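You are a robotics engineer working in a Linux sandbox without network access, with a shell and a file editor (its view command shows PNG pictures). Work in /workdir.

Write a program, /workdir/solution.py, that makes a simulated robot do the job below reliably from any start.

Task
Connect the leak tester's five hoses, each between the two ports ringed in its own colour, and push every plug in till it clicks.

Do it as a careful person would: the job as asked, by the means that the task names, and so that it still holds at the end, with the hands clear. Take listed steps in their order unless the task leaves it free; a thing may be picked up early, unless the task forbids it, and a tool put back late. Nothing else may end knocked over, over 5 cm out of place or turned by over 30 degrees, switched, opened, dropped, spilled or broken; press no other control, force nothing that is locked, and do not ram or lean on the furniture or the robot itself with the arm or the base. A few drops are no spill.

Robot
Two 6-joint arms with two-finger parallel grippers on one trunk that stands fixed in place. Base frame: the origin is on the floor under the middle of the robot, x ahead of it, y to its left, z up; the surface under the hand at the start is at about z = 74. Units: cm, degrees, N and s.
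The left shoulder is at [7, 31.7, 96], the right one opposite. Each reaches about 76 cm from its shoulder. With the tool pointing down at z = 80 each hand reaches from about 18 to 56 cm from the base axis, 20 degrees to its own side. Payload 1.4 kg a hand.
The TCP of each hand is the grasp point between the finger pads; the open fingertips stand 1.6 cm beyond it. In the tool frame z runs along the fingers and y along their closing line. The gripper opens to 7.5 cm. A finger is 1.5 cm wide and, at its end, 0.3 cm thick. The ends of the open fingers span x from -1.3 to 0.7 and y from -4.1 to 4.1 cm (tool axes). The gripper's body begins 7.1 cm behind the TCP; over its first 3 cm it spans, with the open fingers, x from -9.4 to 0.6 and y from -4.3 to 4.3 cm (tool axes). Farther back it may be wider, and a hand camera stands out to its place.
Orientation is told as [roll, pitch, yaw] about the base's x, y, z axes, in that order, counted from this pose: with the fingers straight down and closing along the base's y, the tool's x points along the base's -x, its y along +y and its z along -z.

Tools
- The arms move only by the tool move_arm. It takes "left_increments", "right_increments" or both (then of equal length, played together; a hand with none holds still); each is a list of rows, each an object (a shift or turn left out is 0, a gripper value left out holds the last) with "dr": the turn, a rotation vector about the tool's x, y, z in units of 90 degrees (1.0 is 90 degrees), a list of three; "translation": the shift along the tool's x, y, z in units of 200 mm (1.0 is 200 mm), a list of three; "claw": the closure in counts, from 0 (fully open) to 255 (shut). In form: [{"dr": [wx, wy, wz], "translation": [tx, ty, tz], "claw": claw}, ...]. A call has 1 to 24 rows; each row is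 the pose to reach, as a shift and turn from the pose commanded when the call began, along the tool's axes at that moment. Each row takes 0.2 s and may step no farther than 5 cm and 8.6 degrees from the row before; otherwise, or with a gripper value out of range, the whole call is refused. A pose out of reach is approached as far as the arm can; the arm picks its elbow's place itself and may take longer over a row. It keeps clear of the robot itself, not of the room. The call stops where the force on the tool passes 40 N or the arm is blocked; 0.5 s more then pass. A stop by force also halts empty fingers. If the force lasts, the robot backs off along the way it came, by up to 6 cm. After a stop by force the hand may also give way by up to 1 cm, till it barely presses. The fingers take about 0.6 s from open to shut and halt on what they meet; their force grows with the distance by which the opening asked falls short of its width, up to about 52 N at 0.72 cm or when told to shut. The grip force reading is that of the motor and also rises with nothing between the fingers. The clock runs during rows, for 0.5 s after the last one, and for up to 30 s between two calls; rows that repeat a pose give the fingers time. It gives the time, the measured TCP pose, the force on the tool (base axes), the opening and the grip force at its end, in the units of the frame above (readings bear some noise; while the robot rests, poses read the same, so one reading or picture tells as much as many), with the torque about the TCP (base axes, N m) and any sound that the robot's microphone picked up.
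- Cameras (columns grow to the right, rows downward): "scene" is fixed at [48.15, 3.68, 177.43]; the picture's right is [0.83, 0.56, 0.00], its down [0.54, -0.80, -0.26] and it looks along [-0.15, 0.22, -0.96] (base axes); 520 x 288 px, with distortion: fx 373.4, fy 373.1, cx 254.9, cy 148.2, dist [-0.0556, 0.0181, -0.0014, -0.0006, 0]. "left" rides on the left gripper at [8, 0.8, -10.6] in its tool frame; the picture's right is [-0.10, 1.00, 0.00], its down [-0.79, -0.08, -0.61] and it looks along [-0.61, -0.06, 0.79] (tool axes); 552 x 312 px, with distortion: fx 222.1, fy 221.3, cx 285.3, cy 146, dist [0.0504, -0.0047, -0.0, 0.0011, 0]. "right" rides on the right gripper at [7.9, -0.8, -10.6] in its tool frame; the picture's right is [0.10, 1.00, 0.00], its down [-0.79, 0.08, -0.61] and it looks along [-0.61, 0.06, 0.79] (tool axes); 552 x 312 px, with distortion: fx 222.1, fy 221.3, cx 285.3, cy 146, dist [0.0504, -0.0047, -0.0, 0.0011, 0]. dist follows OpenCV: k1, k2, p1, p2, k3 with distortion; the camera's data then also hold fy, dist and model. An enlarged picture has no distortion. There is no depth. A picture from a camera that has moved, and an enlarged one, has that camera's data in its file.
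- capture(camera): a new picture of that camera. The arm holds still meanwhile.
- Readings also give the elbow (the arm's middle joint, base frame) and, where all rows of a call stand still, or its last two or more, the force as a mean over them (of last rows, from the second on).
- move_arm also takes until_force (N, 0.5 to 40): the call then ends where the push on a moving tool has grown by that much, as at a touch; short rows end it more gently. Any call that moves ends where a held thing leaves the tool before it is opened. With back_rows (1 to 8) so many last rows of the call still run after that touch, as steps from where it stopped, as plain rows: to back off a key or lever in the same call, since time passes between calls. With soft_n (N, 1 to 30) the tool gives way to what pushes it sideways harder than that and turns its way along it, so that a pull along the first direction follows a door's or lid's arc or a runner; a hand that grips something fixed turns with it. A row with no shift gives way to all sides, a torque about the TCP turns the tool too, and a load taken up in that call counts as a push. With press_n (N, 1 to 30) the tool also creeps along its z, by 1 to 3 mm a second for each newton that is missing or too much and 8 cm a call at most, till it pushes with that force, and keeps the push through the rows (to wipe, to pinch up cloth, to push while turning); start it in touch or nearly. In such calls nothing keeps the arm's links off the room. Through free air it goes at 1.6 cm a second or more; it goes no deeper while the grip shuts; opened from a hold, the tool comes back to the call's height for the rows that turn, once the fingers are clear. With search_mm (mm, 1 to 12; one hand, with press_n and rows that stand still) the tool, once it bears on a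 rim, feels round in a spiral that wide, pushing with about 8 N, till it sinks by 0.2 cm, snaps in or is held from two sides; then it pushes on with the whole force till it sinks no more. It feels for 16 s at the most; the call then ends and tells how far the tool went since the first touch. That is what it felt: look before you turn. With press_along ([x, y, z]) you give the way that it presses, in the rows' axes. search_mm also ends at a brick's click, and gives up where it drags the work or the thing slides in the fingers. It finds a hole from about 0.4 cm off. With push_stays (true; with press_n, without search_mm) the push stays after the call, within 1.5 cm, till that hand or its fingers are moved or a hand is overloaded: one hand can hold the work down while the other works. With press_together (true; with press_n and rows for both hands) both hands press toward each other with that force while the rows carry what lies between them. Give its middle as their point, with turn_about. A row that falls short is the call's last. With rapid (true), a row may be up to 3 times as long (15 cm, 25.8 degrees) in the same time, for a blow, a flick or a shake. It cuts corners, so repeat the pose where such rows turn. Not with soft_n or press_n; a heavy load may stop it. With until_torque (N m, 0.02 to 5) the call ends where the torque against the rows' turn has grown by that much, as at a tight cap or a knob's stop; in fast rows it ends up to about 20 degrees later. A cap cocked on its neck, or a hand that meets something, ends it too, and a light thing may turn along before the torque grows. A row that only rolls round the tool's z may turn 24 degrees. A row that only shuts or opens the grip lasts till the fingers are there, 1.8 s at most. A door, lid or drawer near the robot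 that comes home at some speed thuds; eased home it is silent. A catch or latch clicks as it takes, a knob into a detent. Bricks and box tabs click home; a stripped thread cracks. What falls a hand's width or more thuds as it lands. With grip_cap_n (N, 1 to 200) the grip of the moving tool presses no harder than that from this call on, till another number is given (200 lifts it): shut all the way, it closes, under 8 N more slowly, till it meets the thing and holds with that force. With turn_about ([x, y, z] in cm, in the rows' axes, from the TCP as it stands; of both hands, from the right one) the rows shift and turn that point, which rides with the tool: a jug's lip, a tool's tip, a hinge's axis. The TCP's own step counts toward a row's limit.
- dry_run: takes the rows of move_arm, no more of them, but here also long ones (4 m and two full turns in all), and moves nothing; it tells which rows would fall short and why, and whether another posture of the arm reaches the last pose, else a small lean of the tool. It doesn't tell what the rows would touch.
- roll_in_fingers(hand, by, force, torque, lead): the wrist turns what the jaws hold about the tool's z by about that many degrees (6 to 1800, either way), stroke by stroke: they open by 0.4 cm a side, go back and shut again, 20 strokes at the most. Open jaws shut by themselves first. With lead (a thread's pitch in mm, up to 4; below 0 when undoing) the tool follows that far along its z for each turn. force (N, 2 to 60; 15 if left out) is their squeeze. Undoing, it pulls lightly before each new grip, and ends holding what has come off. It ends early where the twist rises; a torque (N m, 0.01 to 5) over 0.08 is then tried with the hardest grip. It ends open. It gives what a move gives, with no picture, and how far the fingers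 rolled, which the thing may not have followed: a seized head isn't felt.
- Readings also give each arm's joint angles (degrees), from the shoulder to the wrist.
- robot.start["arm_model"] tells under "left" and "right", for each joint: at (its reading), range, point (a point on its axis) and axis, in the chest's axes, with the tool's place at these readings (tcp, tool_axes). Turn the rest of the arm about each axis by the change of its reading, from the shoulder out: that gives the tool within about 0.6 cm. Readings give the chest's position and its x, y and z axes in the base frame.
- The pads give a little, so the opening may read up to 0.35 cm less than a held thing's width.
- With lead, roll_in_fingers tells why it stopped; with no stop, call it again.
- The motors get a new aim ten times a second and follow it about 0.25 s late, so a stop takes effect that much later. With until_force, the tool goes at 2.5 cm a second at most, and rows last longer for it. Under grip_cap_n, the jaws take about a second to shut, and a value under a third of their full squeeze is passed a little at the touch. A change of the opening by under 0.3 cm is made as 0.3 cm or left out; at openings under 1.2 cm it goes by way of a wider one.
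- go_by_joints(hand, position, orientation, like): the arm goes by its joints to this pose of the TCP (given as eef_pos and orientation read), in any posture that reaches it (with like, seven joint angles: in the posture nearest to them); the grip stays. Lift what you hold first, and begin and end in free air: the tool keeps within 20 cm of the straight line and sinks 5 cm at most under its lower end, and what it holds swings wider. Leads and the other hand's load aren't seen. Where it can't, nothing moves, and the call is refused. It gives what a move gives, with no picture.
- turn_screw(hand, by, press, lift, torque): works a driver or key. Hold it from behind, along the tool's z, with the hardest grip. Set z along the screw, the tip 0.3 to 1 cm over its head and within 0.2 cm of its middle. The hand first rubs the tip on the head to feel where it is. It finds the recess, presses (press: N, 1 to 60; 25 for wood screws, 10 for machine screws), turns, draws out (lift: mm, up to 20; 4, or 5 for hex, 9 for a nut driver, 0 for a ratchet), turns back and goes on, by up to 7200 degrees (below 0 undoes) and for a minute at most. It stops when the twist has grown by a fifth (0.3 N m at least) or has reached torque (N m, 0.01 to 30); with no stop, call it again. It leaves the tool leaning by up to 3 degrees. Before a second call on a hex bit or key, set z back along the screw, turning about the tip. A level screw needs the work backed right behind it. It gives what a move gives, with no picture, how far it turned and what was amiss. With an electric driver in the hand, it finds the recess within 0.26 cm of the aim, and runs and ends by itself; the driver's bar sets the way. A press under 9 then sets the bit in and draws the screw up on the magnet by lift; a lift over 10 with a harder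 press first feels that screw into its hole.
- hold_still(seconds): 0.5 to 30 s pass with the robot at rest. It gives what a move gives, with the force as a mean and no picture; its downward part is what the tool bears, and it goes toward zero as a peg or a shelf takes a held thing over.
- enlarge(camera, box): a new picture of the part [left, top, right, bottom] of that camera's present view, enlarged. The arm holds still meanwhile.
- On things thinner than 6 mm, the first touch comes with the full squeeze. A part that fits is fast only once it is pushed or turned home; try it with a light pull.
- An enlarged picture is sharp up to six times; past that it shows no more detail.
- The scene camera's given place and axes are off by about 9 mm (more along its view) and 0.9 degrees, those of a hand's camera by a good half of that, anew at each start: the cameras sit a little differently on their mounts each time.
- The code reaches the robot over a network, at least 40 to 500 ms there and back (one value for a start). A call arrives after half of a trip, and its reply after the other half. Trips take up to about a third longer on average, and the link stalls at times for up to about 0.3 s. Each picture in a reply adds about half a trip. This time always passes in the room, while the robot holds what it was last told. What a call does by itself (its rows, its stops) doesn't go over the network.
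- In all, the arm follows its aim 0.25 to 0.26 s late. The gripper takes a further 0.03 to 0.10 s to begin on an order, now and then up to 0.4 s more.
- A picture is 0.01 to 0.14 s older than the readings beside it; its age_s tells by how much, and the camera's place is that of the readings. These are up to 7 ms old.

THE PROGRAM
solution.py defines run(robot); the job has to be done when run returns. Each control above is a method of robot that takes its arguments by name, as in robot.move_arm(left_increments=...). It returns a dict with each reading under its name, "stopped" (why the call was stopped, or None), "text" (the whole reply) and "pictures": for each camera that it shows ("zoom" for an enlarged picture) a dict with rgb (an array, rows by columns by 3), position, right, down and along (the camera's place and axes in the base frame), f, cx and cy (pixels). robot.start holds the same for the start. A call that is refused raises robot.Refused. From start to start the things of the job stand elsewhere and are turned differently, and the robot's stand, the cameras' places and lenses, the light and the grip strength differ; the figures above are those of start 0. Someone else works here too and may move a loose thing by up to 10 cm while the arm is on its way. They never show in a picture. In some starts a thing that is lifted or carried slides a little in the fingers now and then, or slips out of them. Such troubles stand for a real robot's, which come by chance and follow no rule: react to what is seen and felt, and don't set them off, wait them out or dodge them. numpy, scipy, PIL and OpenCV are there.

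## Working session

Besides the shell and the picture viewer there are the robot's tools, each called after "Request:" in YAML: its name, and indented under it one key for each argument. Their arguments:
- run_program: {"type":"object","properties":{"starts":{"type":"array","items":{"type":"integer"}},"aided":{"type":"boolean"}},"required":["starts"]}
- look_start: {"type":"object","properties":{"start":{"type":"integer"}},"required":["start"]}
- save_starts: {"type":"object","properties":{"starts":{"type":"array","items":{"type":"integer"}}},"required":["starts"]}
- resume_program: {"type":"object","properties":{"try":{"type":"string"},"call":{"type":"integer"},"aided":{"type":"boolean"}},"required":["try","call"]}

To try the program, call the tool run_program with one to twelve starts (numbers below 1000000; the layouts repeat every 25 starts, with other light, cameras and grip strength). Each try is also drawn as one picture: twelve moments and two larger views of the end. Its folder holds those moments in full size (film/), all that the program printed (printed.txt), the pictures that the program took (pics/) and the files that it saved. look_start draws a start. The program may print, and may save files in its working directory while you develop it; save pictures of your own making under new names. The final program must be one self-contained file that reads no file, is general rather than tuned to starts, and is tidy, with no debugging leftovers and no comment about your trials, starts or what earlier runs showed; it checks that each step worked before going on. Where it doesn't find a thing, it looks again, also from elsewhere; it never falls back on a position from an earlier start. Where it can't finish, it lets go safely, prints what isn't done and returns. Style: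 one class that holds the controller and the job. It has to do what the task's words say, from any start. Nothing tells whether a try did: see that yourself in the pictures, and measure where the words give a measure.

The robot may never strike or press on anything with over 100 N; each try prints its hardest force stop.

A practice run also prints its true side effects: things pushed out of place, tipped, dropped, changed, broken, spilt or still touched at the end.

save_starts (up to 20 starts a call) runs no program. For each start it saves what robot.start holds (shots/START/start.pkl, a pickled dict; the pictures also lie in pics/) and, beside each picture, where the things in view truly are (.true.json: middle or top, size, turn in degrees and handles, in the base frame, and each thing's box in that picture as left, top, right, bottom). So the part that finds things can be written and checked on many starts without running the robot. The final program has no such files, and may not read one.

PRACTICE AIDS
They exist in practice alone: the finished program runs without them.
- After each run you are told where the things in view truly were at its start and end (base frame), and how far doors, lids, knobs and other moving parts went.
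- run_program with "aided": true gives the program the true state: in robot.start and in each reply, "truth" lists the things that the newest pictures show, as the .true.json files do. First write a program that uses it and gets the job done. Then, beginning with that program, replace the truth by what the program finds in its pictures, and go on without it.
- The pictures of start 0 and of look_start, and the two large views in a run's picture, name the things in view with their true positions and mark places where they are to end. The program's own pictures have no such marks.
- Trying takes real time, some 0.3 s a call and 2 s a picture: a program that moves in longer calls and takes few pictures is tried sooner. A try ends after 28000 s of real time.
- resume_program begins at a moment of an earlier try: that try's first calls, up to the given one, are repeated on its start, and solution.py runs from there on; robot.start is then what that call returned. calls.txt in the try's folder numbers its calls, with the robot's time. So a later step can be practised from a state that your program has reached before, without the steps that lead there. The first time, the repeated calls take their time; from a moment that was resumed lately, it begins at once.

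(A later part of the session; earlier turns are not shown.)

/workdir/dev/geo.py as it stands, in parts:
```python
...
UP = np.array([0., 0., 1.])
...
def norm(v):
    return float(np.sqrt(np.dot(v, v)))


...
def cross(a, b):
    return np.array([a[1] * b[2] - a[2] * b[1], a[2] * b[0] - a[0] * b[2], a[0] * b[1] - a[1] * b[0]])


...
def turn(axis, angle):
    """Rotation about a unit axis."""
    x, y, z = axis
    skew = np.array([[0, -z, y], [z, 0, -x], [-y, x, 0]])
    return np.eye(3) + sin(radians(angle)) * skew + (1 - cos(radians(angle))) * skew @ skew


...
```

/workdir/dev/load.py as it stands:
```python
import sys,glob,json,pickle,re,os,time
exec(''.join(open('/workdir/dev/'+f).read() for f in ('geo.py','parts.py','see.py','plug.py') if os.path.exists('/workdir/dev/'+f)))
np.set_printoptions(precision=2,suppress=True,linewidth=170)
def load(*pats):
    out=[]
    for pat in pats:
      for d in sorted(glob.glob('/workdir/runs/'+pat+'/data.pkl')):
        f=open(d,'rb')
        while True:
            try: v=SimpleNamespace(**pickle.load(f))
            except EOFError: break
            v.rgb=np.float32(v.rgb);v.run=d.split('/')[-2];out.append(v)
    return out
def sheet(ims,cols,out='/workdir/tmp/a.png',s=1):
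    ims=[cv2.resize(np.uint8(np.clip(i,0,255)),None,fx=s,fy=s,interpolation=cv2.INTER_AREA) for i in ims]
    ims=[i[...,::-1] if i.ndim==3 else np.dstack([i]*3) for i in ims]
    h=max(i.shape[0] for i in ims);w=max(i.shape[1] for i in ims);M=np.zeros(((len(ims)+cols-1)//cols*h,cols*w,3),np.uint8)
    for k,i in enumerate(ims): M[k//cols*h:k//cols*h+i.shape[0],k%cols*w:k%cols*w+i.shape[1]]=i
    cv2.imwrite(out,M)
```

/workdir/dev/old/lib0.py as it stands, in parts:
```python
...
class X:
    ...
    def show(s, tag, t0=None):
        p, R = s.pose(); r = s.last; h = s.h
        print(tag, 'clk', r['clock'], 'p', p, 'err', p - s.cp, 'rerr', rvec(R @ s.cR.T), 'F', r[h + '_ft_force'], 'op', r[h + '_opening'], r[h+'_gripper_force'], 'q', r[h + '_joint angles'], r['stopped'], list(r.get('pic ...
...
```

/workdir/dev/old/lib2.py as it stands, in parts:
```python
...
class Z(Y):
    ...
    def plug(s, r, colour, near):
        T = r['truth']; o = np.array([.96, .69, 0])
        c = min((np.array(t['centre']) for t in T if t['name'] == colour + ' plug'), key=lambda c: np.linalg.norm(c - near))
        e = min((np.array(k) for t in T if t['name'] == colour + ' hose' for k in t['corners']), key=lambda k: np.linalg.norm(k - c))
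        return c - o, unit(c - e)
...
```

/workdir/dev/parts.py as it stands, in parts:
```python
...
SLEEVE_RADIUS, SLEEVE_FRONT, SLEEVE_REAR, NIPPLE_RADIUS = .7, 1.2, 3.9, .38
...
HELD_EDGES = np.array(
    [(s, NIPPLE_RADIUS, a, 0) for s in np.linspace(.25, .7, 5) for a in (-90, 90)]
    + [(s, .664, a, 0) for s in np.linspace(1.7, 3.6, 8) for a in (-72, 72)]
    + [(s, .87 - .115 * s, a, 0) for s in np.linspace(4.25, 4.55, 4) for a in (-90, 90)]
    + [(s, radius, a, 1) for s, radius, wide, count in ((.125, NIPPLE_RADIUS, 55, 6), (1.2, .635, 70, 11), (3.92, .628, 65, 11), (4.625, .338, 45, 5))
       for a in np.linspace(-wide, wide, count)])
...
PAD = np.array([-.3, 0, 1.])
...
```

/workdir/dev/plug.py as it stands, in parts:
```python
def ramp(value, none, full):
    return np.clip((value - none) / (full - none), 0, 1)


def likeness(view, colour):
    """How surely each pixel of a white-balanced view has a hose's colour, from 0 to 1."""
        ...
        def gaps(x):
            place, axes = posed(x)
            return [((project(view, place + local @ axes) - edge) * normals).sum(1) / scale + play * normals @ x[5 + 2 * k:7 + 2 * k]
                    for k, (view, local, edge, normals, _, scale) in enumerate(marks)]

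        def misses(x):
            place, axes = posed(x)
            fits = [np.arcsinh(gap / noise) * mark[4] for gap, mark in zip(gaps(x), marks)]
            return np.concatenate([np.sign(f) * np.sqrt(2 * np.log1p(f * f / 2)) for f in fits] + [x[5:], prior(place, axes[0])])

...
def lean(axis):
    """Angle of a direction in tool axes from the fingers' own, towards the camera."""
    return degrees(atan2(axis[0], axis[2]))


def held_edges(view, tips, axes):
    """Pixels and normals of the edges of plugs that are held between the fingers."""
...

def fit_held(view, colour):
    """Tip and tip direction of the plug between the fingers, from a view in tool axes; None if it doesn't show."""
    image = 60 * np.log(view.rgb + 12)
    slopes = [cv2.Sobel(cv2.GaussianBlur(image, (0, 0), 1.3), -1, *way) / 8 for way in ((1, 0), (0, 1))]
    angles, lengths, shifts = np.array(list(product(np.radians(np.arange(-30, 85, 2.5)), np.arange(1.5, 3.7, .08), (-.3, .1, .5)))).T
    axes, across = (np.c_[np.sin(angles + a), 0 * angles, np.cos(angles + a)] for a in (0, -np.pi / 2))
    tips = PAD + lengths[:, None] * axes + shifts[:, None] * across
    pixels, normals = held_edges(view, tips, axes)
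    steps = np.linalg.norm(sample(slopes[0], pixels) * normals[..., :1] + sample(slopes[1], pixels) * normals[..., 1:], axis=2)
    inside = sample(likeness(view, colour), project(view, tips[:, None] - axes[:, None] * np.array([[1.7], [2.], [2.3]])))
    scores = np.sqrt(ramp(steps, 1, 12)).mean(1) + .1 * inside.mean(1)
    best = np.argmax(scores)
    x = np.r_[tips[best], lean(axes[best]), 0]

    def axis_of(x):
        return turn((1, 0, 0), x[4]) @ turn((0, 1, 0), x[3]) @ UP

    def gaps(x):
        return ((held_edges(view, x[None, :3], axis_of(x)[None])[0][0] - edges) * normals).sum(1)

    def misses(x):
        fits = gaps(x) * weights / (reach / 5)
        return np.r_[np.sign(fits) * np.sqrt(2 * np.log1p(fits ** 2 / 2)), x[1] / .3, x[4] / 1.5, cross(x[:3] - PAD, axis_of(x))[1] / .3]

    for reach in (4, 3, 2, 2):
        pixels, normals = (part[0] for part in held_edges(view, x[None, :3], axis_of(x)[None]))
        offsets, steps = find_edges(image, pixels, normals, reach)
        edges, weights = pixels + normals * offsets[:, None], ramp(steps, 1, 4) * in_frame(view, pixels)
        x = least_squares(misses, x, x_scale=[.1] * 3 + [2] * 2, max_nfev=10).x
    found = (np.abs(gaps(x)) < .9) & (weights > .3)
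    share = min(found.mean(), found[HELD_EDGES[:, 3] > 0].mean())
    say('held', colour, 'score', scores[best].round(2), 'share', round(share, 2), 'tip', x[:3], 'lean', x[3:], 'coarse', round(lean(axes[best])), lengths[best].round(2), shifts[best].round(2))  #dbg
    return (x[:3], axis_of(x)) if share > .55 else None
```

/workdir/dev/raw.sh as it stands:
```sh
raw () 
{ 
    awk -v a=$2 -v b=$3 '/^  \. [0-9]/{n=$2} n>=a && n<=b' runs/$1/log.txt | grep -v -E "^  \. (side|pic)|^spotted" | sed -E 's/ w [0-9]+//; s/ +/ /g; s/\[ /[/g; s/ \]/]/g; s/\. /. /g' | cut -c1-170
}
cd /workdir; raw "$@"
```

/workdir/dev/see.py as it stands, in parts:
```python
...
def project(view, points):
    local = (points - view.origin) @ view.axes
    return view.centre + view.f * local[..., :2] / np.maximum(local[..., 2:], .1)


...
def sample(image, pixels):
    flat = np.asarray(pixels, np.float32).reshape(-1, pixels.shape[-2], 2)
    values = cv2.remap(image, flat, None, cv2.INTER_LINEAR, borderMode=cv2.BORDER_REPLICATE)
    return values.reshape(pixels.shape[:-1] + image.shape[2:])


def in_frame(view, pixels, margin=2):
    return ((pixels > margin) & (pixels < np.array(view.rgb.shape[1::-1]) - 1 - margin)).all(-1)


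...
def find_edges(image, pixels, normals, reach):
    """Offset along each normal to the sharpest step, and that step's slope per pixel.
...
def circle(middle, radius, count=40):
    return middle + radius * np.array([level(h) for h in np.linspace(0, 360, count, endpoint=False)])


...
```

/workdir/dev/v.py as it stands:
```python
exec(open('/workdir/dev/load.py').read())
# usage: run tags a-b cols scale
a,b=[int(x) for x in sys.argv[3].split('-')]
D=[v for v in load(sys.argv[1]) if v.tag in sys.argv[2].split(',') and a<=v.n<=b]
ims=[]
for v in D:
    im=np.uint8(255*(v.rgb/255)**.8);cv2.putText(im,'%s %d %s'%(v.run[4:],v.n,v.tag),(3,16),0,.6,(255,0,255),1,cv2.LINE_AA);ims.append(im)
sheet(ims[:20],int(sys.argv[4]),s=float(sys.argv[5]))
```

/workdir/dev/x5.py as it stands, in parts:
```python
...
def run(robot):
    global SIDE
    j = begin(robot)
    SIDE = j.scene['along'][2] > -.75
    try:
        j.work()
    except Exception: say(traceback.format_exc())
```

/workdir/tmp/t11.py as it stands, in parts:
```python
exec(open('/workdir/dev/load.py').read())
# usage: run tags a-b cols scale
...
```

View /workdir/tmp/b.png

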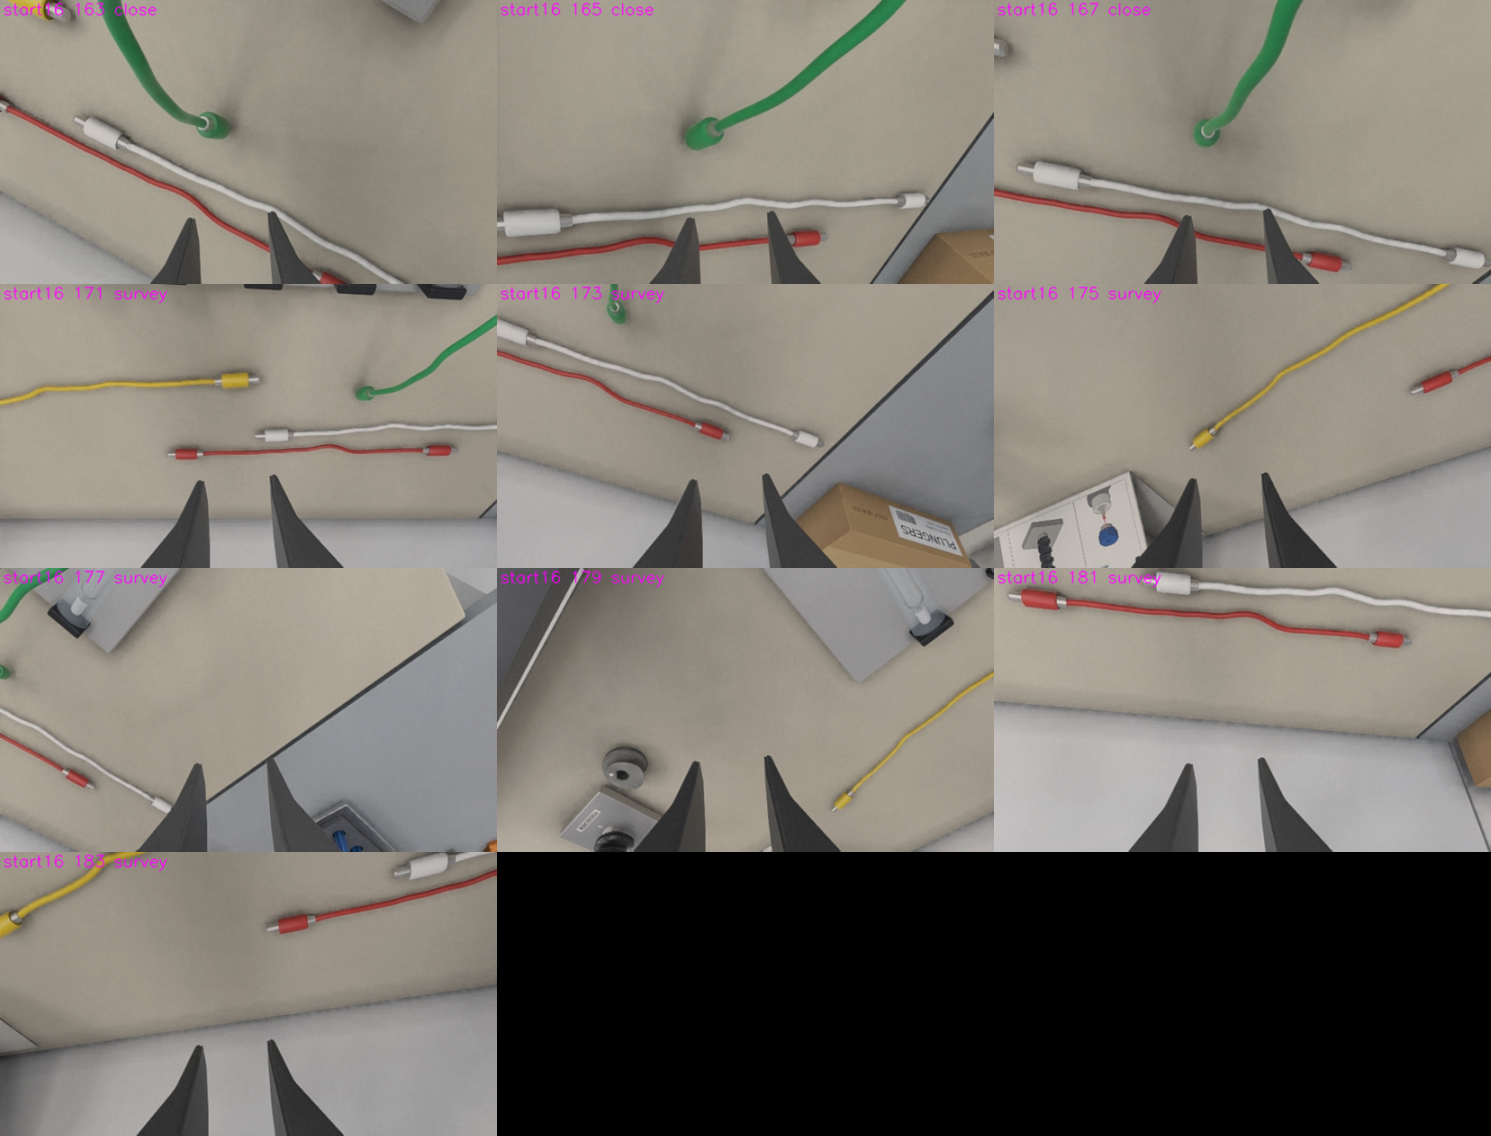

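View /workdir/tmp/a.png

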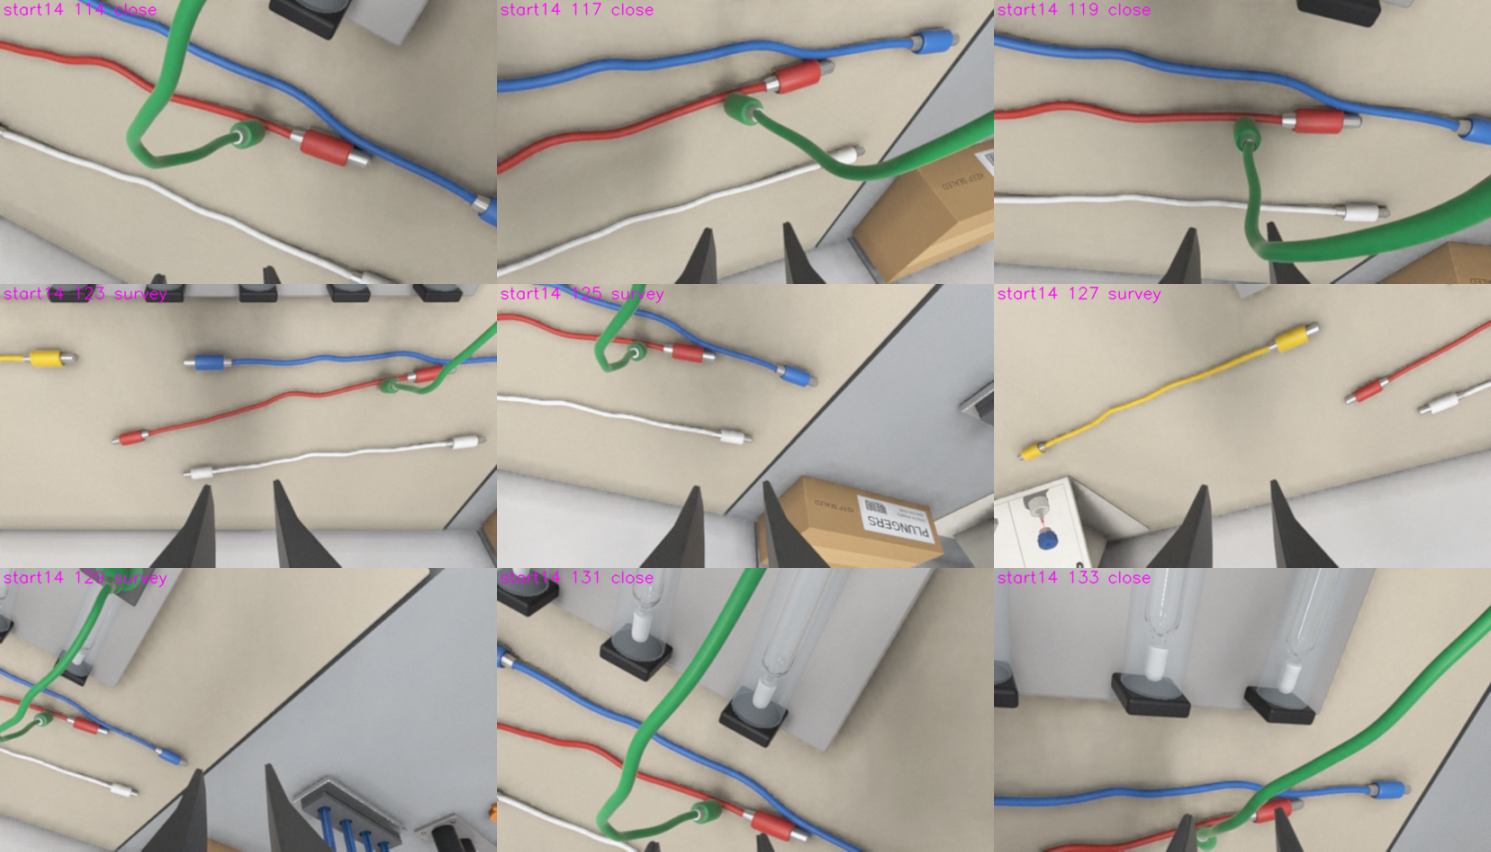

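```bash
cd /workdir; cat > tmp/t4.py <<'E'
exec(open('/workdir/dev/load.py').read())
got=[]
say=lambda *a:got.append(a)
D=[v for v in load(sys.argv[1]) if v.tag=='held']
pick=set(sys.argv[2:]);ims=[];last=None
for v in D:
    name='%s:%d'%(v.run.split('start')[1],v.n)
    if pick and name not in pick: continue
    t=SimpleNamespace(rgb=v.rgb,f=v.f,centre=v.centre,origin=v.tool[0],axes=v.tool[1])
    T=[x for x in v.truth if x['name']==v.colour+' plug'];T=min(T,key=lambda x:norm(x['centre']-v.p)) if T else None
    key=(v.run,v.colour,len(v.seated),T and T['tilt']//5)
    if not pick and key==last: continue
    last=key
    r=fit_held(t,v.colour)
    g=got[-1];tip=g[7];a=turn((1,0,0),g[9][1])@turn((0,1,0),g[9][0])@UP
    print(name,g[1],g[3],g[5],g[7],g[9],*(('| dtilt',round(degrees(acos(-(v.R@a)[2]))-T['tilt'],1),'dz',round((v.p+v.R@tip)[2]-v.table-(T['centre'][2]-2.3*cos(radians(T['tilt']))-74),2)) if T else ()))
    c=np.int32(project(t,tip-2.3*a));x0=np.clip(c[0]-50,0,452);y0=np.clip(c[1]-90,0,132)
    im=255*(np.clip(cv2.resize(v.rgb[y0:y0+180,x0:x0+100],None,fx=2.4,fy=2.4,interpolation=cv2.INTER_CUBIC),0,255)/255)**.65
    for p in held_edges(t,tip[None],a[None])[0][0]: cv2.circle(im,tuple(np.int32(((p-[x0,y0]+.5)*2.4-.5)*16)),16,(255,0,255),-1,cv2.LINE_AA,4)
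    for s in (-1,1): cv2.polylines(im,[np.int32(((project(t,np.array([[.45,s*v.opening/2,-1],[.45,s*v.opening/2,1.6],[.45,s*(v.opening/2+.3),1.6]]))-[x0,y0]+.5)*2.4-.5)*16)],False,(0,255,255),1,cv2.LINE_AA,4)
    cv2.putText(im,name,(3,16),0,.6,(255,0,255),1,cv2.LINE_AA)
    ims.append(im)
sheet(ims[:12],6)
E
python3 tmp/t4.py '029*' 20:54 20:65 20:79 14:48 14:71 9:48 9:59 24:110 24:120 16:58 2:100 16:108; grep -h calibrated runs/029*/log.txt | cut -c1-100
```

```text
14:71 green 1.01 0.61 [0.89 0.02 3.61] [39.27 -1.49] | dtilt 0.3 dz -0.09
16:58 blue 0.95 0.63 [-0.56 -0.02  3.65] [2.79 0.15] | dtilt -0.1 dz -0.23
16:108 blue 0.76 0.66 [-0.52 -0.05  4.39] [-5.48  0.31] | dtilt -1.4 dz -0.36
2:100 blue 0.79 0.61 [0.03 0.12 3.18] [-1.3  -0.56] | dtilt 1.7 dz 0.96
20:65 blue 0.86 0.61 [-0.65  0.06  3.88] [-3.98 -1.42] | dtilt 1.7 dz 0.68
20:79 blue 0.75 0.57 [-0.44  0.01  4.84] [10.4  0.2] | dtilt 11.3 dz 0.01
24:120 blue 0.72 0.81 [-0.27  0.12  4.19] [9.75 0.35] | dtilt 0.6 dz -0.19
9:59 green 0.95 0.57 [ 1.01 -0.05  3.7 ] [34.78  1.15] | dtilt -0.8 dz -0.13
calibrated [-0.    0.29  0.82  3.77 -0.74 -1.77 -0.35 -0.09 -0.11  0.05 -0.14 -0.02] (array([ 32.11,
calibrated [-0.    0.29  0.36 -2.05  2.03 -1.62  0.81  0.15 -1.18  0.28  0.17 -0.03] (array([32.62, 
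calibrated [ 0.    0.58  0.34  0.67  0.69  0.19  0.3   0.11  0.12 -0.03 -0.05 -0.1 ] (array([21.14, 
calibrated [ 0.    0.34  0.73  1.85 -2.07  1.81  0.37 -0.16 -0.23  0.2  -0.02  0.04] (array([24.88, 
calibrated [-0.    0.18  1.1   2.92 -0.67 -0.83  0.16  0.07 -1.19 -0.15 -0.13 -0.12] (array([ 28.72,
calibrated [ 0.   -0.05 -0.12 -2.32 -2.13  2.54 -0.07 -0.08 -0.67 -0.02 -0.12 -0.07] (array([17.38, 
calibrated [-0.    0.29  0.63 -2.88  0.48 -1.65  0.38  0.12 -1.3  -0.2  -0.19  0.  ] (array([25.66, 
calibrated [ 0.    0.53  0.62 -2.17 -0.5   0.19 -0.49  0.16 -0.18 -0.28 -0.49 -0.15] (array([28.24, 
```

View /workdir/tmp/a.png

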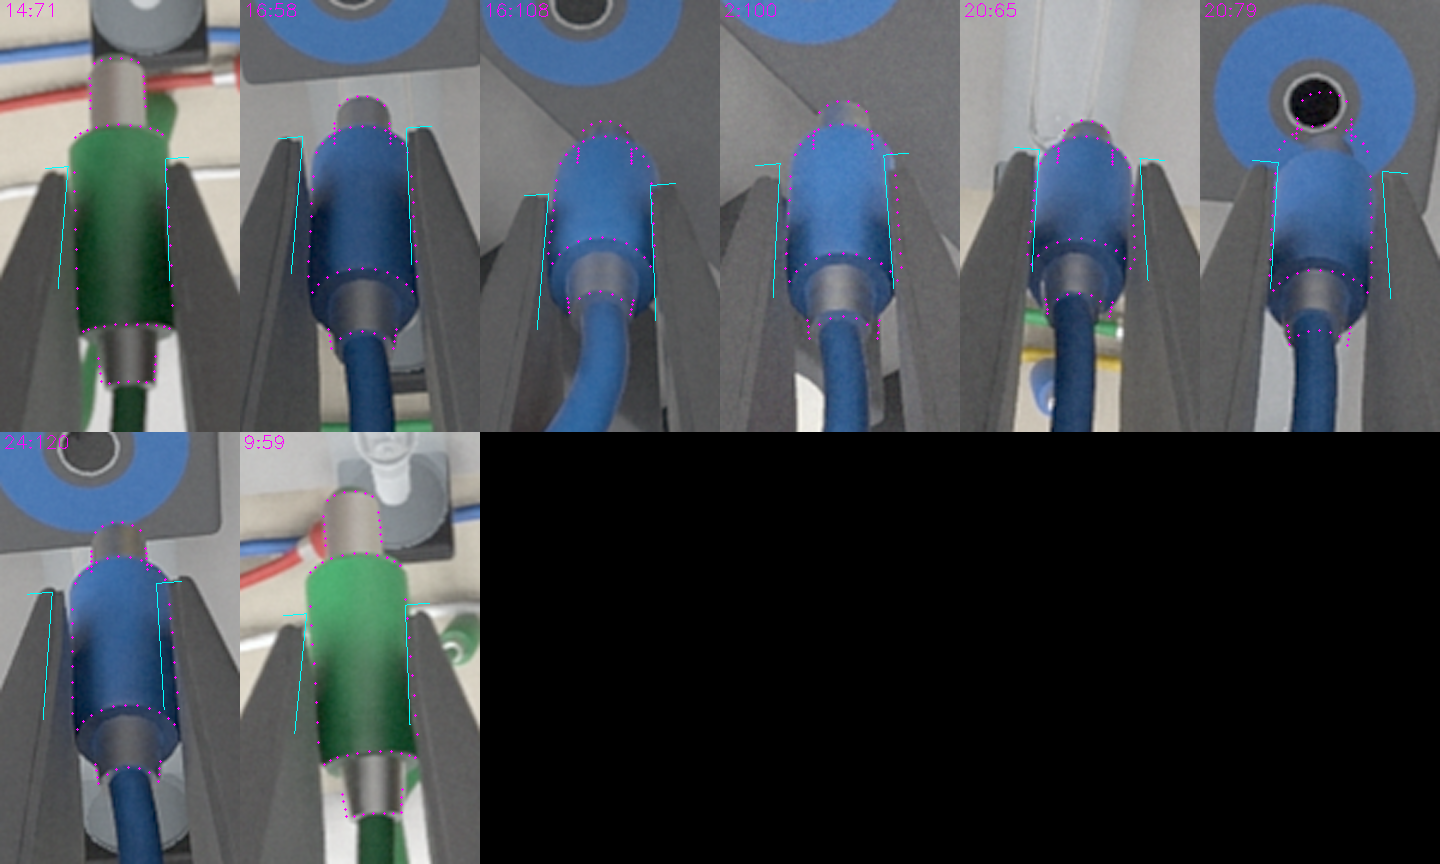

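```bash
cd /workdir; python3 - <<'E'
def sub(f,a,b):
    s=open('dev/'+f).read(); assert s.count(a)==1,(f,a,s.count(a)); open('dev/'+f,'w').write(s.replace(a,b))
sub('plug.py',"x = np.r_[tips[best], lean(axes[best]), 0]","x = np.r_[tips[best], lean(axes[best]), 0, 0]\n    widened = np.sign(HELD_EDGES[:, 2]) * (HELD_EDGES[:, 3] == 0) * (HELD_EDGES[:, 1] > .6)")
sub('plug.py',"- edges) * normals).sum(1)\n\n    def misses(x):\n        fits = gaps(x) * weights","- edges) * normals).sum(1) + x[5] * widened\n\n    def misses(x):\n        fits = gaps(x) * weights")
sub('plug.py',"x[1] / .3, x[4] / 1.5, cross(x[:3] - PAD, axis_of(x))[1] / .3]","x[1] / .3, x[4] / 1.5, x[5] / .7, (cross(x[:3] - PAD, axis_of(x))[1] - .15) / .2]")
sub('plug.py',"x_scale=[.1] * 3 + [2] * 2, max_nfev=10","x_scale=[.1] * 3 + [2] * 3, max_nfev=10")
sub('parts.py',"(s, .664, a, 0) for s in np.linspace(1.7, 3.6, 8) for a in (-72, 72)","(s, .67, a, 0) for s in np.linspace(1.7, 3.6, 6) for a in (-80, 80)")
sub('parts.py',"(s, NIPPLE_RADIUS, a, 0) for s in np.linspace(.25, .7, 5)","(s, NIPPLE_RADIUS, a, 0) for s in np.linspace(.2, .5, 4)")
E
cat > tmp/t12.py <<'E'
exec(open('/workdir/dev/load.py').read())
got=[]
say=lambda *a:got.append(a)
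D=[v for v in load('028*','029*') if v.tag=='held']
last=None;out=[]
for v in D:
    t=SimpleNamespace(rgb=v.rgb,f=v.f,centre=v.centre,origin=v.tool[0],axes=v.tool[1])
    T=[x for x in v.truth if x['name']==v.colour+' plug'];T=min(T,key=lambda x:norm(x['centre']-v.p))
    key=(v.run,v.colour,len(v.seated),T['tilt']//4)
    if key==last or norm(T['centre']-v.p)>5: continue
    last=key
    r=fit_held(t,v.colour)
    g=got[-1];tip=g[7];a=turn((1,0,0),g[9][1])@turn((0,1,0),g[9][0])@UP
    out.append((round(g[9][0]),v.run[2:].replace('_start',':')+':%d'%v.n,g[3],g[5],round(cross(tip-PAD,a)[1],2),round(g[9][2],1),'dtilt',round(degrees(acos(-(v.R@a)[2]))-T['tilt'],1),'dz',round((v.p+v.R@tip)[2]-v.table-(T['centre'][2]-2.3*cos(radians(T['tilt']))-74),2)))
for o in sorted(out): print(*o)
E
python3 tmp/t12.py
```

```text
-12 9:9:144 0.6 0.36 0.08 -0.3 dtilt -22.5 dz 0.14
-6 9:16:108 0.76 0.64 -0.16 -0.8 dtilt -1.2 dz -0.26
-4 9:20:65 0.86 0.59 0.05 -1.2 dtilt 2.1 dz 0.81
-4 9:20:91 0.84 0.64 0.06 -1.3 dtilt 0.9 dz 0.94
-4 9:9:117 0.59 0.41 0.09 0.1 dtilt -28.5 dz -0.11
-2 9:2:100 0.81 0.7 -0.41 -0.7 dtilt 1.9 dz 1.01
-2 9:9:224 0.76 0.58 -0.18 -0.7 dtilt -0.6 dz -0.14
-1 9:9:168 0.52 0.38 -0.11 0.3 dtilt -36.7 dz -0.84
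2 9:16:58 0.96 0.72 0.25 -1.4 dtilt 0.6 dz -0.04
5 9:2:59 0.99 0.87 0.63 -0.8 dtilt -0.8 dz -0.17
9 9:16:151 1.02 0.87 0.34 -0.7 dtilt -0.5 dz -0.1
9 9:20:79 0.73 0.42 0.49 -1.4 dtilt 9.8 dz 0.43
9 9:24:120 0.72 0.56 0.15 0.4 dtilt 0.5 dz 0.29
12 9:20:105 0.76 0.42 0.48 -1.4 dtilt 13.3 dz 0.39
23 8:2:77 1.0 0.88 0.38 -0.9 dtilt -0.6 dz -0.12
24 8:3:113 0.91 0.9 0.17 -0.8 dtilt -0.2 dz -0.09
26 8:3:103 0.88 0.84 0.09 -0.9 dtilt -0.8 dz -0.07
26 9:20:249 0.97 0.85 0.52 -0.9 dtilt -1.2 dz -0.13
27 8:3:59 0.92 0.85 0.19 -1.0 dtilt 0.2 dz -0.16
27 8:3:69 0.92 0.92 0.17 -1.1 dtilt 0.3 dz -0.09
27 9:20:187 0.99 0.85 0.66 -0.7 dtilt 0.8 dz -0.13
27 9:20:265 0.98 0.82 0.66 -0.6 dtilt -1.5 dz -0.15
27 9:3:97 0.9 0.75 0.5 -0.9 dtilt 0.1 dz -0.07
28 8:2:58 1.03 0.84 0.29 -1.0 dtilt -0.9 dz -0.07
28 9:9:264 1.02 0.74 0.62 -1.2 dtilt 0.7 dz -0.28
29 9:3:80 0.88 0.79 0.67 -0.6 dtilt 0.9 dz -0.24
34 9:9:59 0.94 0.64 0.37 -1.3 dtilt -1.2 dz -0.09
35 9:14:71 0.99 0.61 0.48 -1.2 dtilt 0.5 dz 0.02
59 9:14:59 0.94 0.72 0.49 -0.9 dtilt -0.5 dz -0.12
62 8:2:49 0.96 0.77 0.11 -0.3 dtilt -3.9 dz -0.36
62 8:3:49 0.91 0.9 -0.01 -0.5 dtilt -3.4 dz -0.38
62 9:16:49 0.95 0.82 0.14 -0.5 dtilt -2.5 dz -0.67
62 9:3:67 0.9 0.75 -0.01 -0.2 dtilt -3.8 dz -0.4
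63 9:20:55 0.85 0.69 0.85 -0.2 dtilt -1.6 dz -0.17
63 9:24:111 0.71 0.87 0.33 -0.3 dtilt -0.7 dz -0.27
63 9:2:49 0.97 0.76 0.09 0.1 dtilt -1.7 dz -0.35
63 9:9:254 0.94 0.75 0.33 -0.5 dtilt -1.0 dz -0.46
64 9:9:49 1.02 0.82 0.34 -0.0 dtilt -1.2 dz -0.33
65 9:14:49 0.98 0.7 0.53 -0.9 dtilt -5.0 dz -0.22
66 9:16:142 0.94 0.73 -0.04 -0.0 dtilt 1.2 dz -0.32
66 9:20:175 1.0 0.79 0.29 -0.5 dtilt -4.0 dz -0.38
78 9:24:166 0.68 0.48 0.08 0.1 dtilt 52.9 dz 1.74
```

```bash
cd /workdir; python3 - <<'E'
def sub(f,a,b):
    s=open('dev/'+f).read(); assert s.count(a)==1,(f,a,s.count(a)); open('dev/'+f,'w').write(s.replace(a,b))
sub('plug.py',"(cross(x[:3] - PAD, axis_of(x))[1] - .15) / .2]","(cross(x[:3] - PAD, axis_of(x))[1] - .3) / .1]")
sub('plug.py',"np.arange(1.5, 3.7, .08), (-.3, .1, .5))","np.arange(1.5, 3.9, .08), (0, .3, .6))")
sub('parts.py',"(s, .67, a, 0) for s","(s, .65, a, 0) for s")
sub('parts.py',"(1.2, .635, 70, 11), (3.92, .628, 65, 11)","(1.22, .655, 70, 11), (3.9, .65, 65, 11)")
E
python3 tmp/t12.py | awk '{printf "%s %s sh %s off %s dt %s dz %s | ", $1,$2,$4,$5,$8,$10; if (NR%2==0) print ""}'
```

```text
-29 9:9:168 sh 0.48 off 0.51 dt -8.9 dz 0.94 | -29 9:9:224 sh 0.59 off 0.47 dt 25.6 dz 1.65 | 
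-18 9:9:117 sh 0.48 off 0.32 dt -14.5 dz -0.47 | -13 9:9:144 sh 0.3 off 0.21 dt -21.6 dz 0.08 | 
-5 9:16:108 sh 0.55 off -0.01 dt -2.4 dz -0.47 | -4 9:20:65 sh 0.61 off 0.23 dt 1.4 dz 0.57 | 
-3 9:20:91 sh 0.61 off 0.21 dt -0.0 dz 0.72 | 1 9:2:100 sh 0.57 off -0.01 dt -0.4 dz 0.46 | 
3 9:16:58 sh 0.72 off 0.29 dt -0.1 dz -0.07 | 5 9:2:59 sh 0.82 off 0.46 dt -0.5 dz 0.05 | 
9 9:16:151 sh 0.79 off 0.36 dt -1.1 dz -0.1 | 11 9:20:79 sh 0.45 off 0.46 dt 11.6 dz 0.5 | 
14 9:20:105 sh 0.55 off 0.42 dt 14.8 dz 0.54 | 23 8:2:77 sh 0.82 off 0.34 dt -0.0 dz -0.07 | 
25 8:3:113 sh 0.82 off 0.18 dt 0.6 dz -0.08 | 26 9:20:249 sh 0.82 off 0.45 dt -1.6 dz -0.08 | 
27 8:3:103 sh 0.73 off 0.16 dt 0.7 dz -0.11 | 27 9:20:187 sh 0.87 off 0.47 dt 0.6 dz 0.0 | 
27 9:20:265 sh 0.79 off 0.52 dt -1.6 dz -0.06 | 28 8:3:59 sh 0.8 off 0.24 dt 1.3 dz -0.18 | 
28 8:3:69 sh 0.79 off 0.22 dt 1.4 dz -0.1 | 28 9:9:264 sh 0.77 off 0.54 dt 0.7 dz -0.22 | 
29 8:2:58 sh 0.85 off 0.26 dt -0.3 dz -0.03 | 29 9:3:80 sh 0.73 off 0.51 dt 1.2 dz -0.12 | 
29 9:3:97 sh 0.72 off 0.46 dt -0.8 dz -0.05 | 34 9:9:59 sh 0.7 off 0.32 dt -1.0 dz -0.06 | 
37 9:14:71 sh 0.64 off 0.36 dt -0.3 dz 0.06 | 57 9:14:59 sh 0.77 off 0.38 dt -2.3 dz -0.11 | 
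60 8:2:49 sh 0.67 off 0.14 dt -5.8 dz -0.43 | 60 8:3:49 sh 0.76 off -0.0 dt -5.1 dz -0.43 | 
60 9:16:49 sh 0.73 off 0.15 dt -4.8 dz -0.74 | 60 9:3:67 sh 0.7 off -0.0 dt -5.8 dz -0.45 | 
61 9:2:49 sh 0.7 off 0.1 dt -3.9 dz -0.43 | 61 9:9:254 sh 0.8 off 0.26 dt -3.1 dz -0.47 | 
63 9:16:142 sh 0.67 off 0.01 dt -1.7 dz -0.44 | 63 9:9:49 sh 0.87 off 0.27 dt -2.1 dz -0.33 | 
64 9:20:175 sh 0.74 off 0.29 dt -5.8 dz -0.42 | 65 9:14:49 sh 0.64 off 0.37 dt -4.9 dz -0.18 | 
65 9:20:55 sh 0.64 off 0.62 dt 0.6 dz -0.0 | 65 9:24:111 sh 0.82 off 0.14 dt 0.8 dz -0.12 | 
76 9:24:120 sh 0.3 off 0.41 dt 67.0 dz 1.7 | 79 9:24:166 sh 0.48 off 0.28 dt 53.0 dz 1.58 | 
```

```bash
cd /workdir; python3 - <<'E'
s=open('dev/plug.py').read()
i=s.index('def fit_held(')
s=s[:i]+'''def refine_held(view, image, tip, angle):
    """Fits a held plug's edges. Gives the share of them that was found, the tip and the tip direction."""
    x = np.r_[tip, angle, 0, 0]
    on_rim = HELD_EDGES[:, 3] > 0
    covered = np.sign(HELD_EDGES[:, 2]) * ~on_rim * (HELD_EDGES[:, 1] > .6)

    def axis_of(x):
        return turn((1, 0, 0), x[4]) @ turn((0, 1, 0), x[3]) @ UP

    def gaps(x):
        return ((held_edges(view, x[None, :3], axis_of(x)[None])[0][0] - edges) * normals).sum(1) + x[5] * covered

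    def misses(x):
        fits = gaps(x) * weights / (reach / 5)
        off_pad = cross(x[:3] - PAD, axis_of(x))[1] - .3 * axis_of(x)[2]
        return np.r_[np.sign(fits) * np.sqrt(2 * np.log1p(fits ** 2 / 2)), x[1] / .3, x[4] / 1.5, x[5] / .7, off_pad / .13]

    for reach in (4, 3, 2, 2):
        pixels, normals = (part[0] for part in held_edges(view, x[None, :3], axis_of(x)[None]))
        offsets, steps = find_edges(image, pixels, normals, reach)
        edges, weights = pixels + normals * offsets[:, None], ramp(steps, 1, 4) * in_frame(view, pixels)
        x = least_squares(misses, x, x_scale=[.1] * 3 + [2] * 3, max_nfev=8).x
    found = (np.abs(gaps(x)) < 1) & (weights > .3)
    return min(found.mean(), found[on_rim].mean()), x[:3], axis_of(x)


def fit_held(view, colour, expected):
    """Tip and tip direction of the plug between the fingers, from a view in tool axes; None if it doesn't show."""
    image = 60 * np.log(view.rgb + 12)
    slopes = [cv2.Sobel(cv2.GaussianBlur(image, (0, 0), 1.3), -1, *way) / 8 for way in ((1, 0), (0, 1))]
    leans = np.arange(max(expected - 35, -15), min(expected + 35, 90), 2.5)
    grid = np.array(list(product(leans, np.arange(1.5, 3.9, .08), (0, .3, .6))))
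    if not len(grid):
        return None
    axes, across = (np.c_[np.sin(angles), 0 * angles, np.cos(angles)] for angles in np.radians([grid[:, 0], grid[:, 0] - 90]))
    tips = PAD + grid[:, 1:2] * axes + grid[:, 2:] * across
    pixels, normals = held_edges(view, tips, axes)
    steps = np.linalg.norm(sample(slopes[0], pixels) * normals[..., :1] + sample(slopes[1], pixels) * normals[..., 1:], axis=2)
    facing = np.cross(axes, [0, -1, 0])[:, None] * np.array([[.7], [.7], [.7], [.4], [.4]])
    shown = sample(likeness(view, colour), project(view, tips[:, None] - axes[:, None] * np.array([[1.5], [2.5], [3.6], [.3], [4.3]]) + facing))
    scores = np.sqrt(ramp(steps, 1, 12)).mean(1) + shown @ [.06, .06, .06, -.04, -.04]
    fits = []
    for _ in range(3):
        best = np.argmax(scores)
        share, tip, axis = refine_held(view, image, tips[best], grid[best, 0])
        fits.append((share + scores[best], share, tip, axis))
        scores[(np.abs(grid[:, 0] - grid[best, 0]) < 7) & (np.abs(grid[:, 1] - grid[best, 1]) < .3)] = -1
    merit, share, tip, axis = max(fits, key=lambda fit: fit[0])
    say('held', colour, 'score', round(merit - share, 2), 'share', round(share, 2), 'tip', tip, 'lean', np.array([lean(axis), -degrees(asin(axis[1]))]))  #dbg
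    return (tip, axis) if share > .55 else None
'''
open('dev/plug.py','w').write(s)
E
sed -i 's/r=fit_held(t,v.colour)/r=fit_held(t,v.colour,lean(v.held[1]))/; s/round(g\[9\]\[2\],1)/0/' tmp/t12.py tmp/t4.py; python3 -c "
import numpy as np; print(np.cross([0,0,1],[0,-1,0]))"; python3 tmp/t12.py | awk '{printf "%s %s sc %s sh %s off %s dt %s dz %s | ", $1,$2,$3,$4,$5,$8,$10; if (NR%2==0) print ""}'
```

```text
[1 0 0]
-13 9:9:144 sc 0.69 sh 0.36 off 0.2 dt -21.5 dz 0.1 | -11 9:9:168 sc 0.62 sh 0.49 off 0.02 dt -26.8 dz -0.05 | 
-5 9:16:108 sc 0.84 sh 0.64 off -0.08 dt -2.0 dz -0.36 | -4 9:20:65 sc 0.95 sh 0.64 off 0.22 dt 1.4 dz 0.59 | 
-4 9:20:91 sc 0.87 sh 0.73 off -0.31 dt 0.2 dz 1.69 | -2 9:20:105 sc 0.78 sh 0.69 off 0.46 dt -0.5 dz 0.46 | 
-2 9:20:79 sc 0.81 sh 0.64 off 0.36 dt -0.7 dz 0.64 | -2 9:9:117 sc 0.61 sh 0.59 off 0.27 dt -29.7 dz -0.39 | 
-1 9:9:224 sc 0.81 sh 0.64 off 0.07 dt -2.5 dz -0.53 | 0 9:2:100 sc 0.85 sh 0.69 off -0.12 dt 0.0 dz 0.61 | 
3 9:16:58 sc 1.07 sh 0.77 off 0.29 dt -0.1 dz -0.07 | 5 9:2:59 sc 1.08 sh 0.82 off 0.52 dt -0.8 dz -0.02 | 
9 9:16:151 sc 1.1 sh 0.82 off 0.37 dt -1.2 dz -0.12 | 10 9:24:120 sc 0.78 sh 0.88 off 0.43 dt 0.8 dz -0.07 | 
23 8:2:77 sc 1.06 sh 0.88 off 0.34 dt -0.0 dz -0.07 | 24 8:3:113 sc 1.03 sh 0.82 off 0.14 dt 0.4 dz -0.05 | 
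27 8:3:103 sc 0.97 sh 0.79 off 0.1 dt 0.3 dz -0.06 | 27 8:3:59 sc 1.01 sh 0.85 off 0.18 dt 0.9 dz -0.13 | 
27 8:3:69 sc 1.0 sh 0.85 off 0.16 dt 1.0 dz -0.06 | 27 9:20:187 sc 1.07 sh 0.9 off 0.51 dt 0.8 dz -0.02 | 
27 9:20:249 sc 1.07 sh 0.82 off 0.49 dt -1.9 dz -0.11 | 28 8:2:58 sc 1.09 sh 0.85 off 0.23 dt -0.5 dz -0.01 | 
28 9:20:265 sc 1.07 sh 0.85 off 0.57 dt -1.4 dz -0.09 | 28 9:9:264 sc 1.13 sh 0.79 off 0.59 dt 1.1 dz -0.26 | 
29 9:3:97 sc 1.03 sh 0.75 off 0.49 dt -0.6 dz -0.07 | 30 9:3:80 sc 0.99 sh 0.79 off 0.56 dt 1.6 dz -0.16 | 
33 9:24:166 sc 0.62 sh 0.46 off 0.18 dt 7.5 dz -0.69 | 34 9:9:59 sc 1.03 sh 0.72 off 0.31 dt -1.2 dz -0.05 | 
37 9:14:71 sc 1.09 sh 0.67 off 0.35 dt -0.4 dz 0.06 | 57 9:14:59 sc 0.98 sh 0.79 off 0.38 dt -2.3 dz -0.11 | 
60 8:3:49 sc 0.98 sh 0.76 off -0.02 dt -4.9 dz -0.42 | 60 9:16:49 sc 1.05 sh 0.76 off 0.1 dt -4.4 dz -0.7 | 
61 9:9:254 sc 1.03 sh 0.82 off 0.24 dt -2.8 dz -0.46 | 62 9:20:55 sc 0.95 sh 0.75 off 0.71 dt -2.6 dz -0.13 | 
63 8:2:49 sc 1.02 sh 0.7 off -0.03 dt -3.1 dz -0.27 | 63 9:3:67 sc 0.97 sh 0.7 off -0.18 dt -2.9 dz -0.28 | 
63 9:9:49 sc 1.11 sh 0.87 off 0.25 dt -1.8 dz -0.31 | 64 9:20:175 sc 1.07 sh 0.79 off 0.28 dt -5.6 dz -0.41 | 
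64 9:2:49 sc 1.06 sh 0.76 off -0.1 dt -0.8 dz -0.23 | 65 9:16:142 sc 1.01 sh 0.79 off -0.11 dt 0.1 dz -0.31 | 
65 9:24:111 sc 0.77 sh 0.85 off 0.13 dt 0.9 dz -0.11 | 68 9:14:49 sc 1.08 sh 0.64 off 0.14 dt -2.4 dz -0.08 | 
```

```bash
cd /workdir; bash dev/raw.sh 029_start20 43 53 | cut -c1-140; bash dev/raw.sh 029_start9 98 104 | cut -c1-140; bash dev/raw.sh 029_start9 281 290 | cut -c1-140;  python3 dev/v.py 029_start20 hover,survey 30-170 3 .9
```

```text
 . 44 t 68.6 pad [23.82 3.8 -0.82] lag [0. 0.1 0.] F [2.3, 0.7, 0.7] op 2.64 q [22. 69. 47. 69. 114. -67.] 
 . drift [0.03 0.13 0.11] [-0.28 0.01 -0.16]
hover 1.5 [-0.15 0.15 0.] shift [-0.1 0.25 0.]
 . 48 t 72.4 pad [23.92 3.12 -2.6] lag [0.1 0.4 0.4] F [2.1, 1.9, 0.7] op 2.64 q [21. 70. 50. 65. 114. -68.] 
 . 49 t 74.0 pad [24.18 3.17 -2.82] lag [0.4 1.1 2.] F [1.7, 1.5, 8.2] op 2.64 q [21. 69. 51. 63. 114. -69.] 
grasp at [-0.16 -0.19 -1.16] dz 0.9868254922479309
 . 50 t 76.1 pad [24.07 2.51 -3.66] lag [0.3 0.4 1.1] F [-0.1, 0.3, 3.1] op 1.28 q [20. 70. 52. 62. 115. -69.] 
picked 1.28 [2.14 0. 2.15] 65
 . 52 t 77.6 pad [24.09 2.51 -3.66] lag [0.3 0.4 1.1] F [-0.3, 0.3, 3.3] op 1.2 q [20. 70. 52. 62. 115. -69.] 
 . 53 t 82.7 pad [25.74 -13.98 21.35] lag [-0.1 0.2 -0.8] F [4.0, -0.4, 1.5] op 1.2 q [-13. 32. 59. 56. 86. -11.] 
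held blue score 0.86 share 0.67 tip [2.12 0.13 3.2] lean [63.12 -3.91] coarse 68 3.18 0.5
 . 98 t 170.1 pad [30.51 15.84 -0.45] lag [0.2 -0.1 0.7] F [-1.1, -0.1, 0.4] op 2.63 q [-30. 67. 46. 40. 70. -41.] 
hover 0.86 [0.9 0.3 0.] shift [1.33 -0.12 -0.]
 . 100 t 172.8 pad [33.72 15.88 -1.72] lag [0.4 0.3 1.1] F [0.0, 0.8, 0.4] op 2.63 q [-28. 81. 22. 49. 71. -40.] 
 . 101 t 174.1 pad [32.94 15.78 -2.97] lag [0.1 -0.3 0.3] F [-0.2, -0.3, -0.1] op 2.63 q [-28. 81. 24. 48. 71. -40.] 
 . 102 t 175.5 pad [33.29 15.67 -2.62] lag [0.1 0.2 0.6] F [0.8, 0.3, -0.6] op 2.63 q [-28. 82. 20. 50. 71. -40.] 
 . 103 t 178.3 pad [32.96 15.28 -4.28] lag [2.1 1.6 4.7] F [-2.6, 0.5, 10.8] op 2.63 q [-28. 84. 19. 50. 71. -40.] 
grasp at [1.23 -0.76 -0.14] dz -0.6322785953733074
 . 104 t 180.3 pad [32.89 14.84 -4.34] lag [2. 1.1 4.6] F [-1.8, -0.1, 11.3] op 1.33 q [-28. 85. 19. 51. 70. -39.] 
picked 1.33 [-3.3 0. 3.57] -49
 . 282 t 488.6 pad [6.71 7.06 4.36] lag [0.1 0.1 0.4] F [-0.3, 0.6, 0.0] op 1.26 q [-40. 14. 123. 22. 70. -42.] 
 . 283 t 490.0 pad [6.92 7.12 4.32] lag [-0.2 -0.1 0.] F [-1.1, -0.7, -0.3] op 1.26 q [-40. 14. 123. 22. 70. -41.] 
aimed [0.06 -0.01 0.46]
 . 284 t 492.0 pad [6.56 6.86 3.67] lag [0.8 0.3 1.] F [-1.2, -2.2, 5.8] op 1.26 q [-40. 15. 123. 22. 70. -41.] 
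push 3 [-0.37 -0.25 -0.2] False
 . 285 t 494.0 pad [6.48 6.88 3.61] lag [2.3 1.3 2.3] F [-0.8, -0.5, 13.5] op 1.26 q [-40. 15. 124. 22. 70. -41.] 
push 8 [-0.45 -0.22 -0.26] False
 . 286 t 496.1 pad [6.45 6.69 3.51] lag [4.2 2.7 3.6] F [-2.3, 0.4, 18.5] op 1.26 q [-40. 15. 124. 22. 70. -41.] 
push 15 [-0.5 -0.41 -0.36] False
 . 287 t 498.3 pad [6.09 6.36 3.02] lag [6.2 3.7 4.5] F [-0.9, 0.0, 24.5] op 1.26 q [-40. 16. 124. 22. 70. -41.] 
push 22 [-0.96 -0.75 -0.86] False
 . 288 t 500.5 pad [6.02 6.28 2.88] lag [8.3 4.9 5.6] F [-2.9, -1.2, 34.1] op 1.26 q [-40. 16. 124. 22. 70. -41.] 
push 28 [-1.03 -0.84 -1.] False
 . 289 t 502.5 pad [6.93 6.8 3.65] lag [11.3 6.5 7.] F [0.8, -0.2, 1.1] op 1.26 q [-40. 15. 124. 21. 69. -41.] stopped in row 5 (left hand):
TROUBLE the arm stopped: stopped in row 5 (left hand): the force on the tool passed its limit at 41 N (the readings are from after the stop)
```

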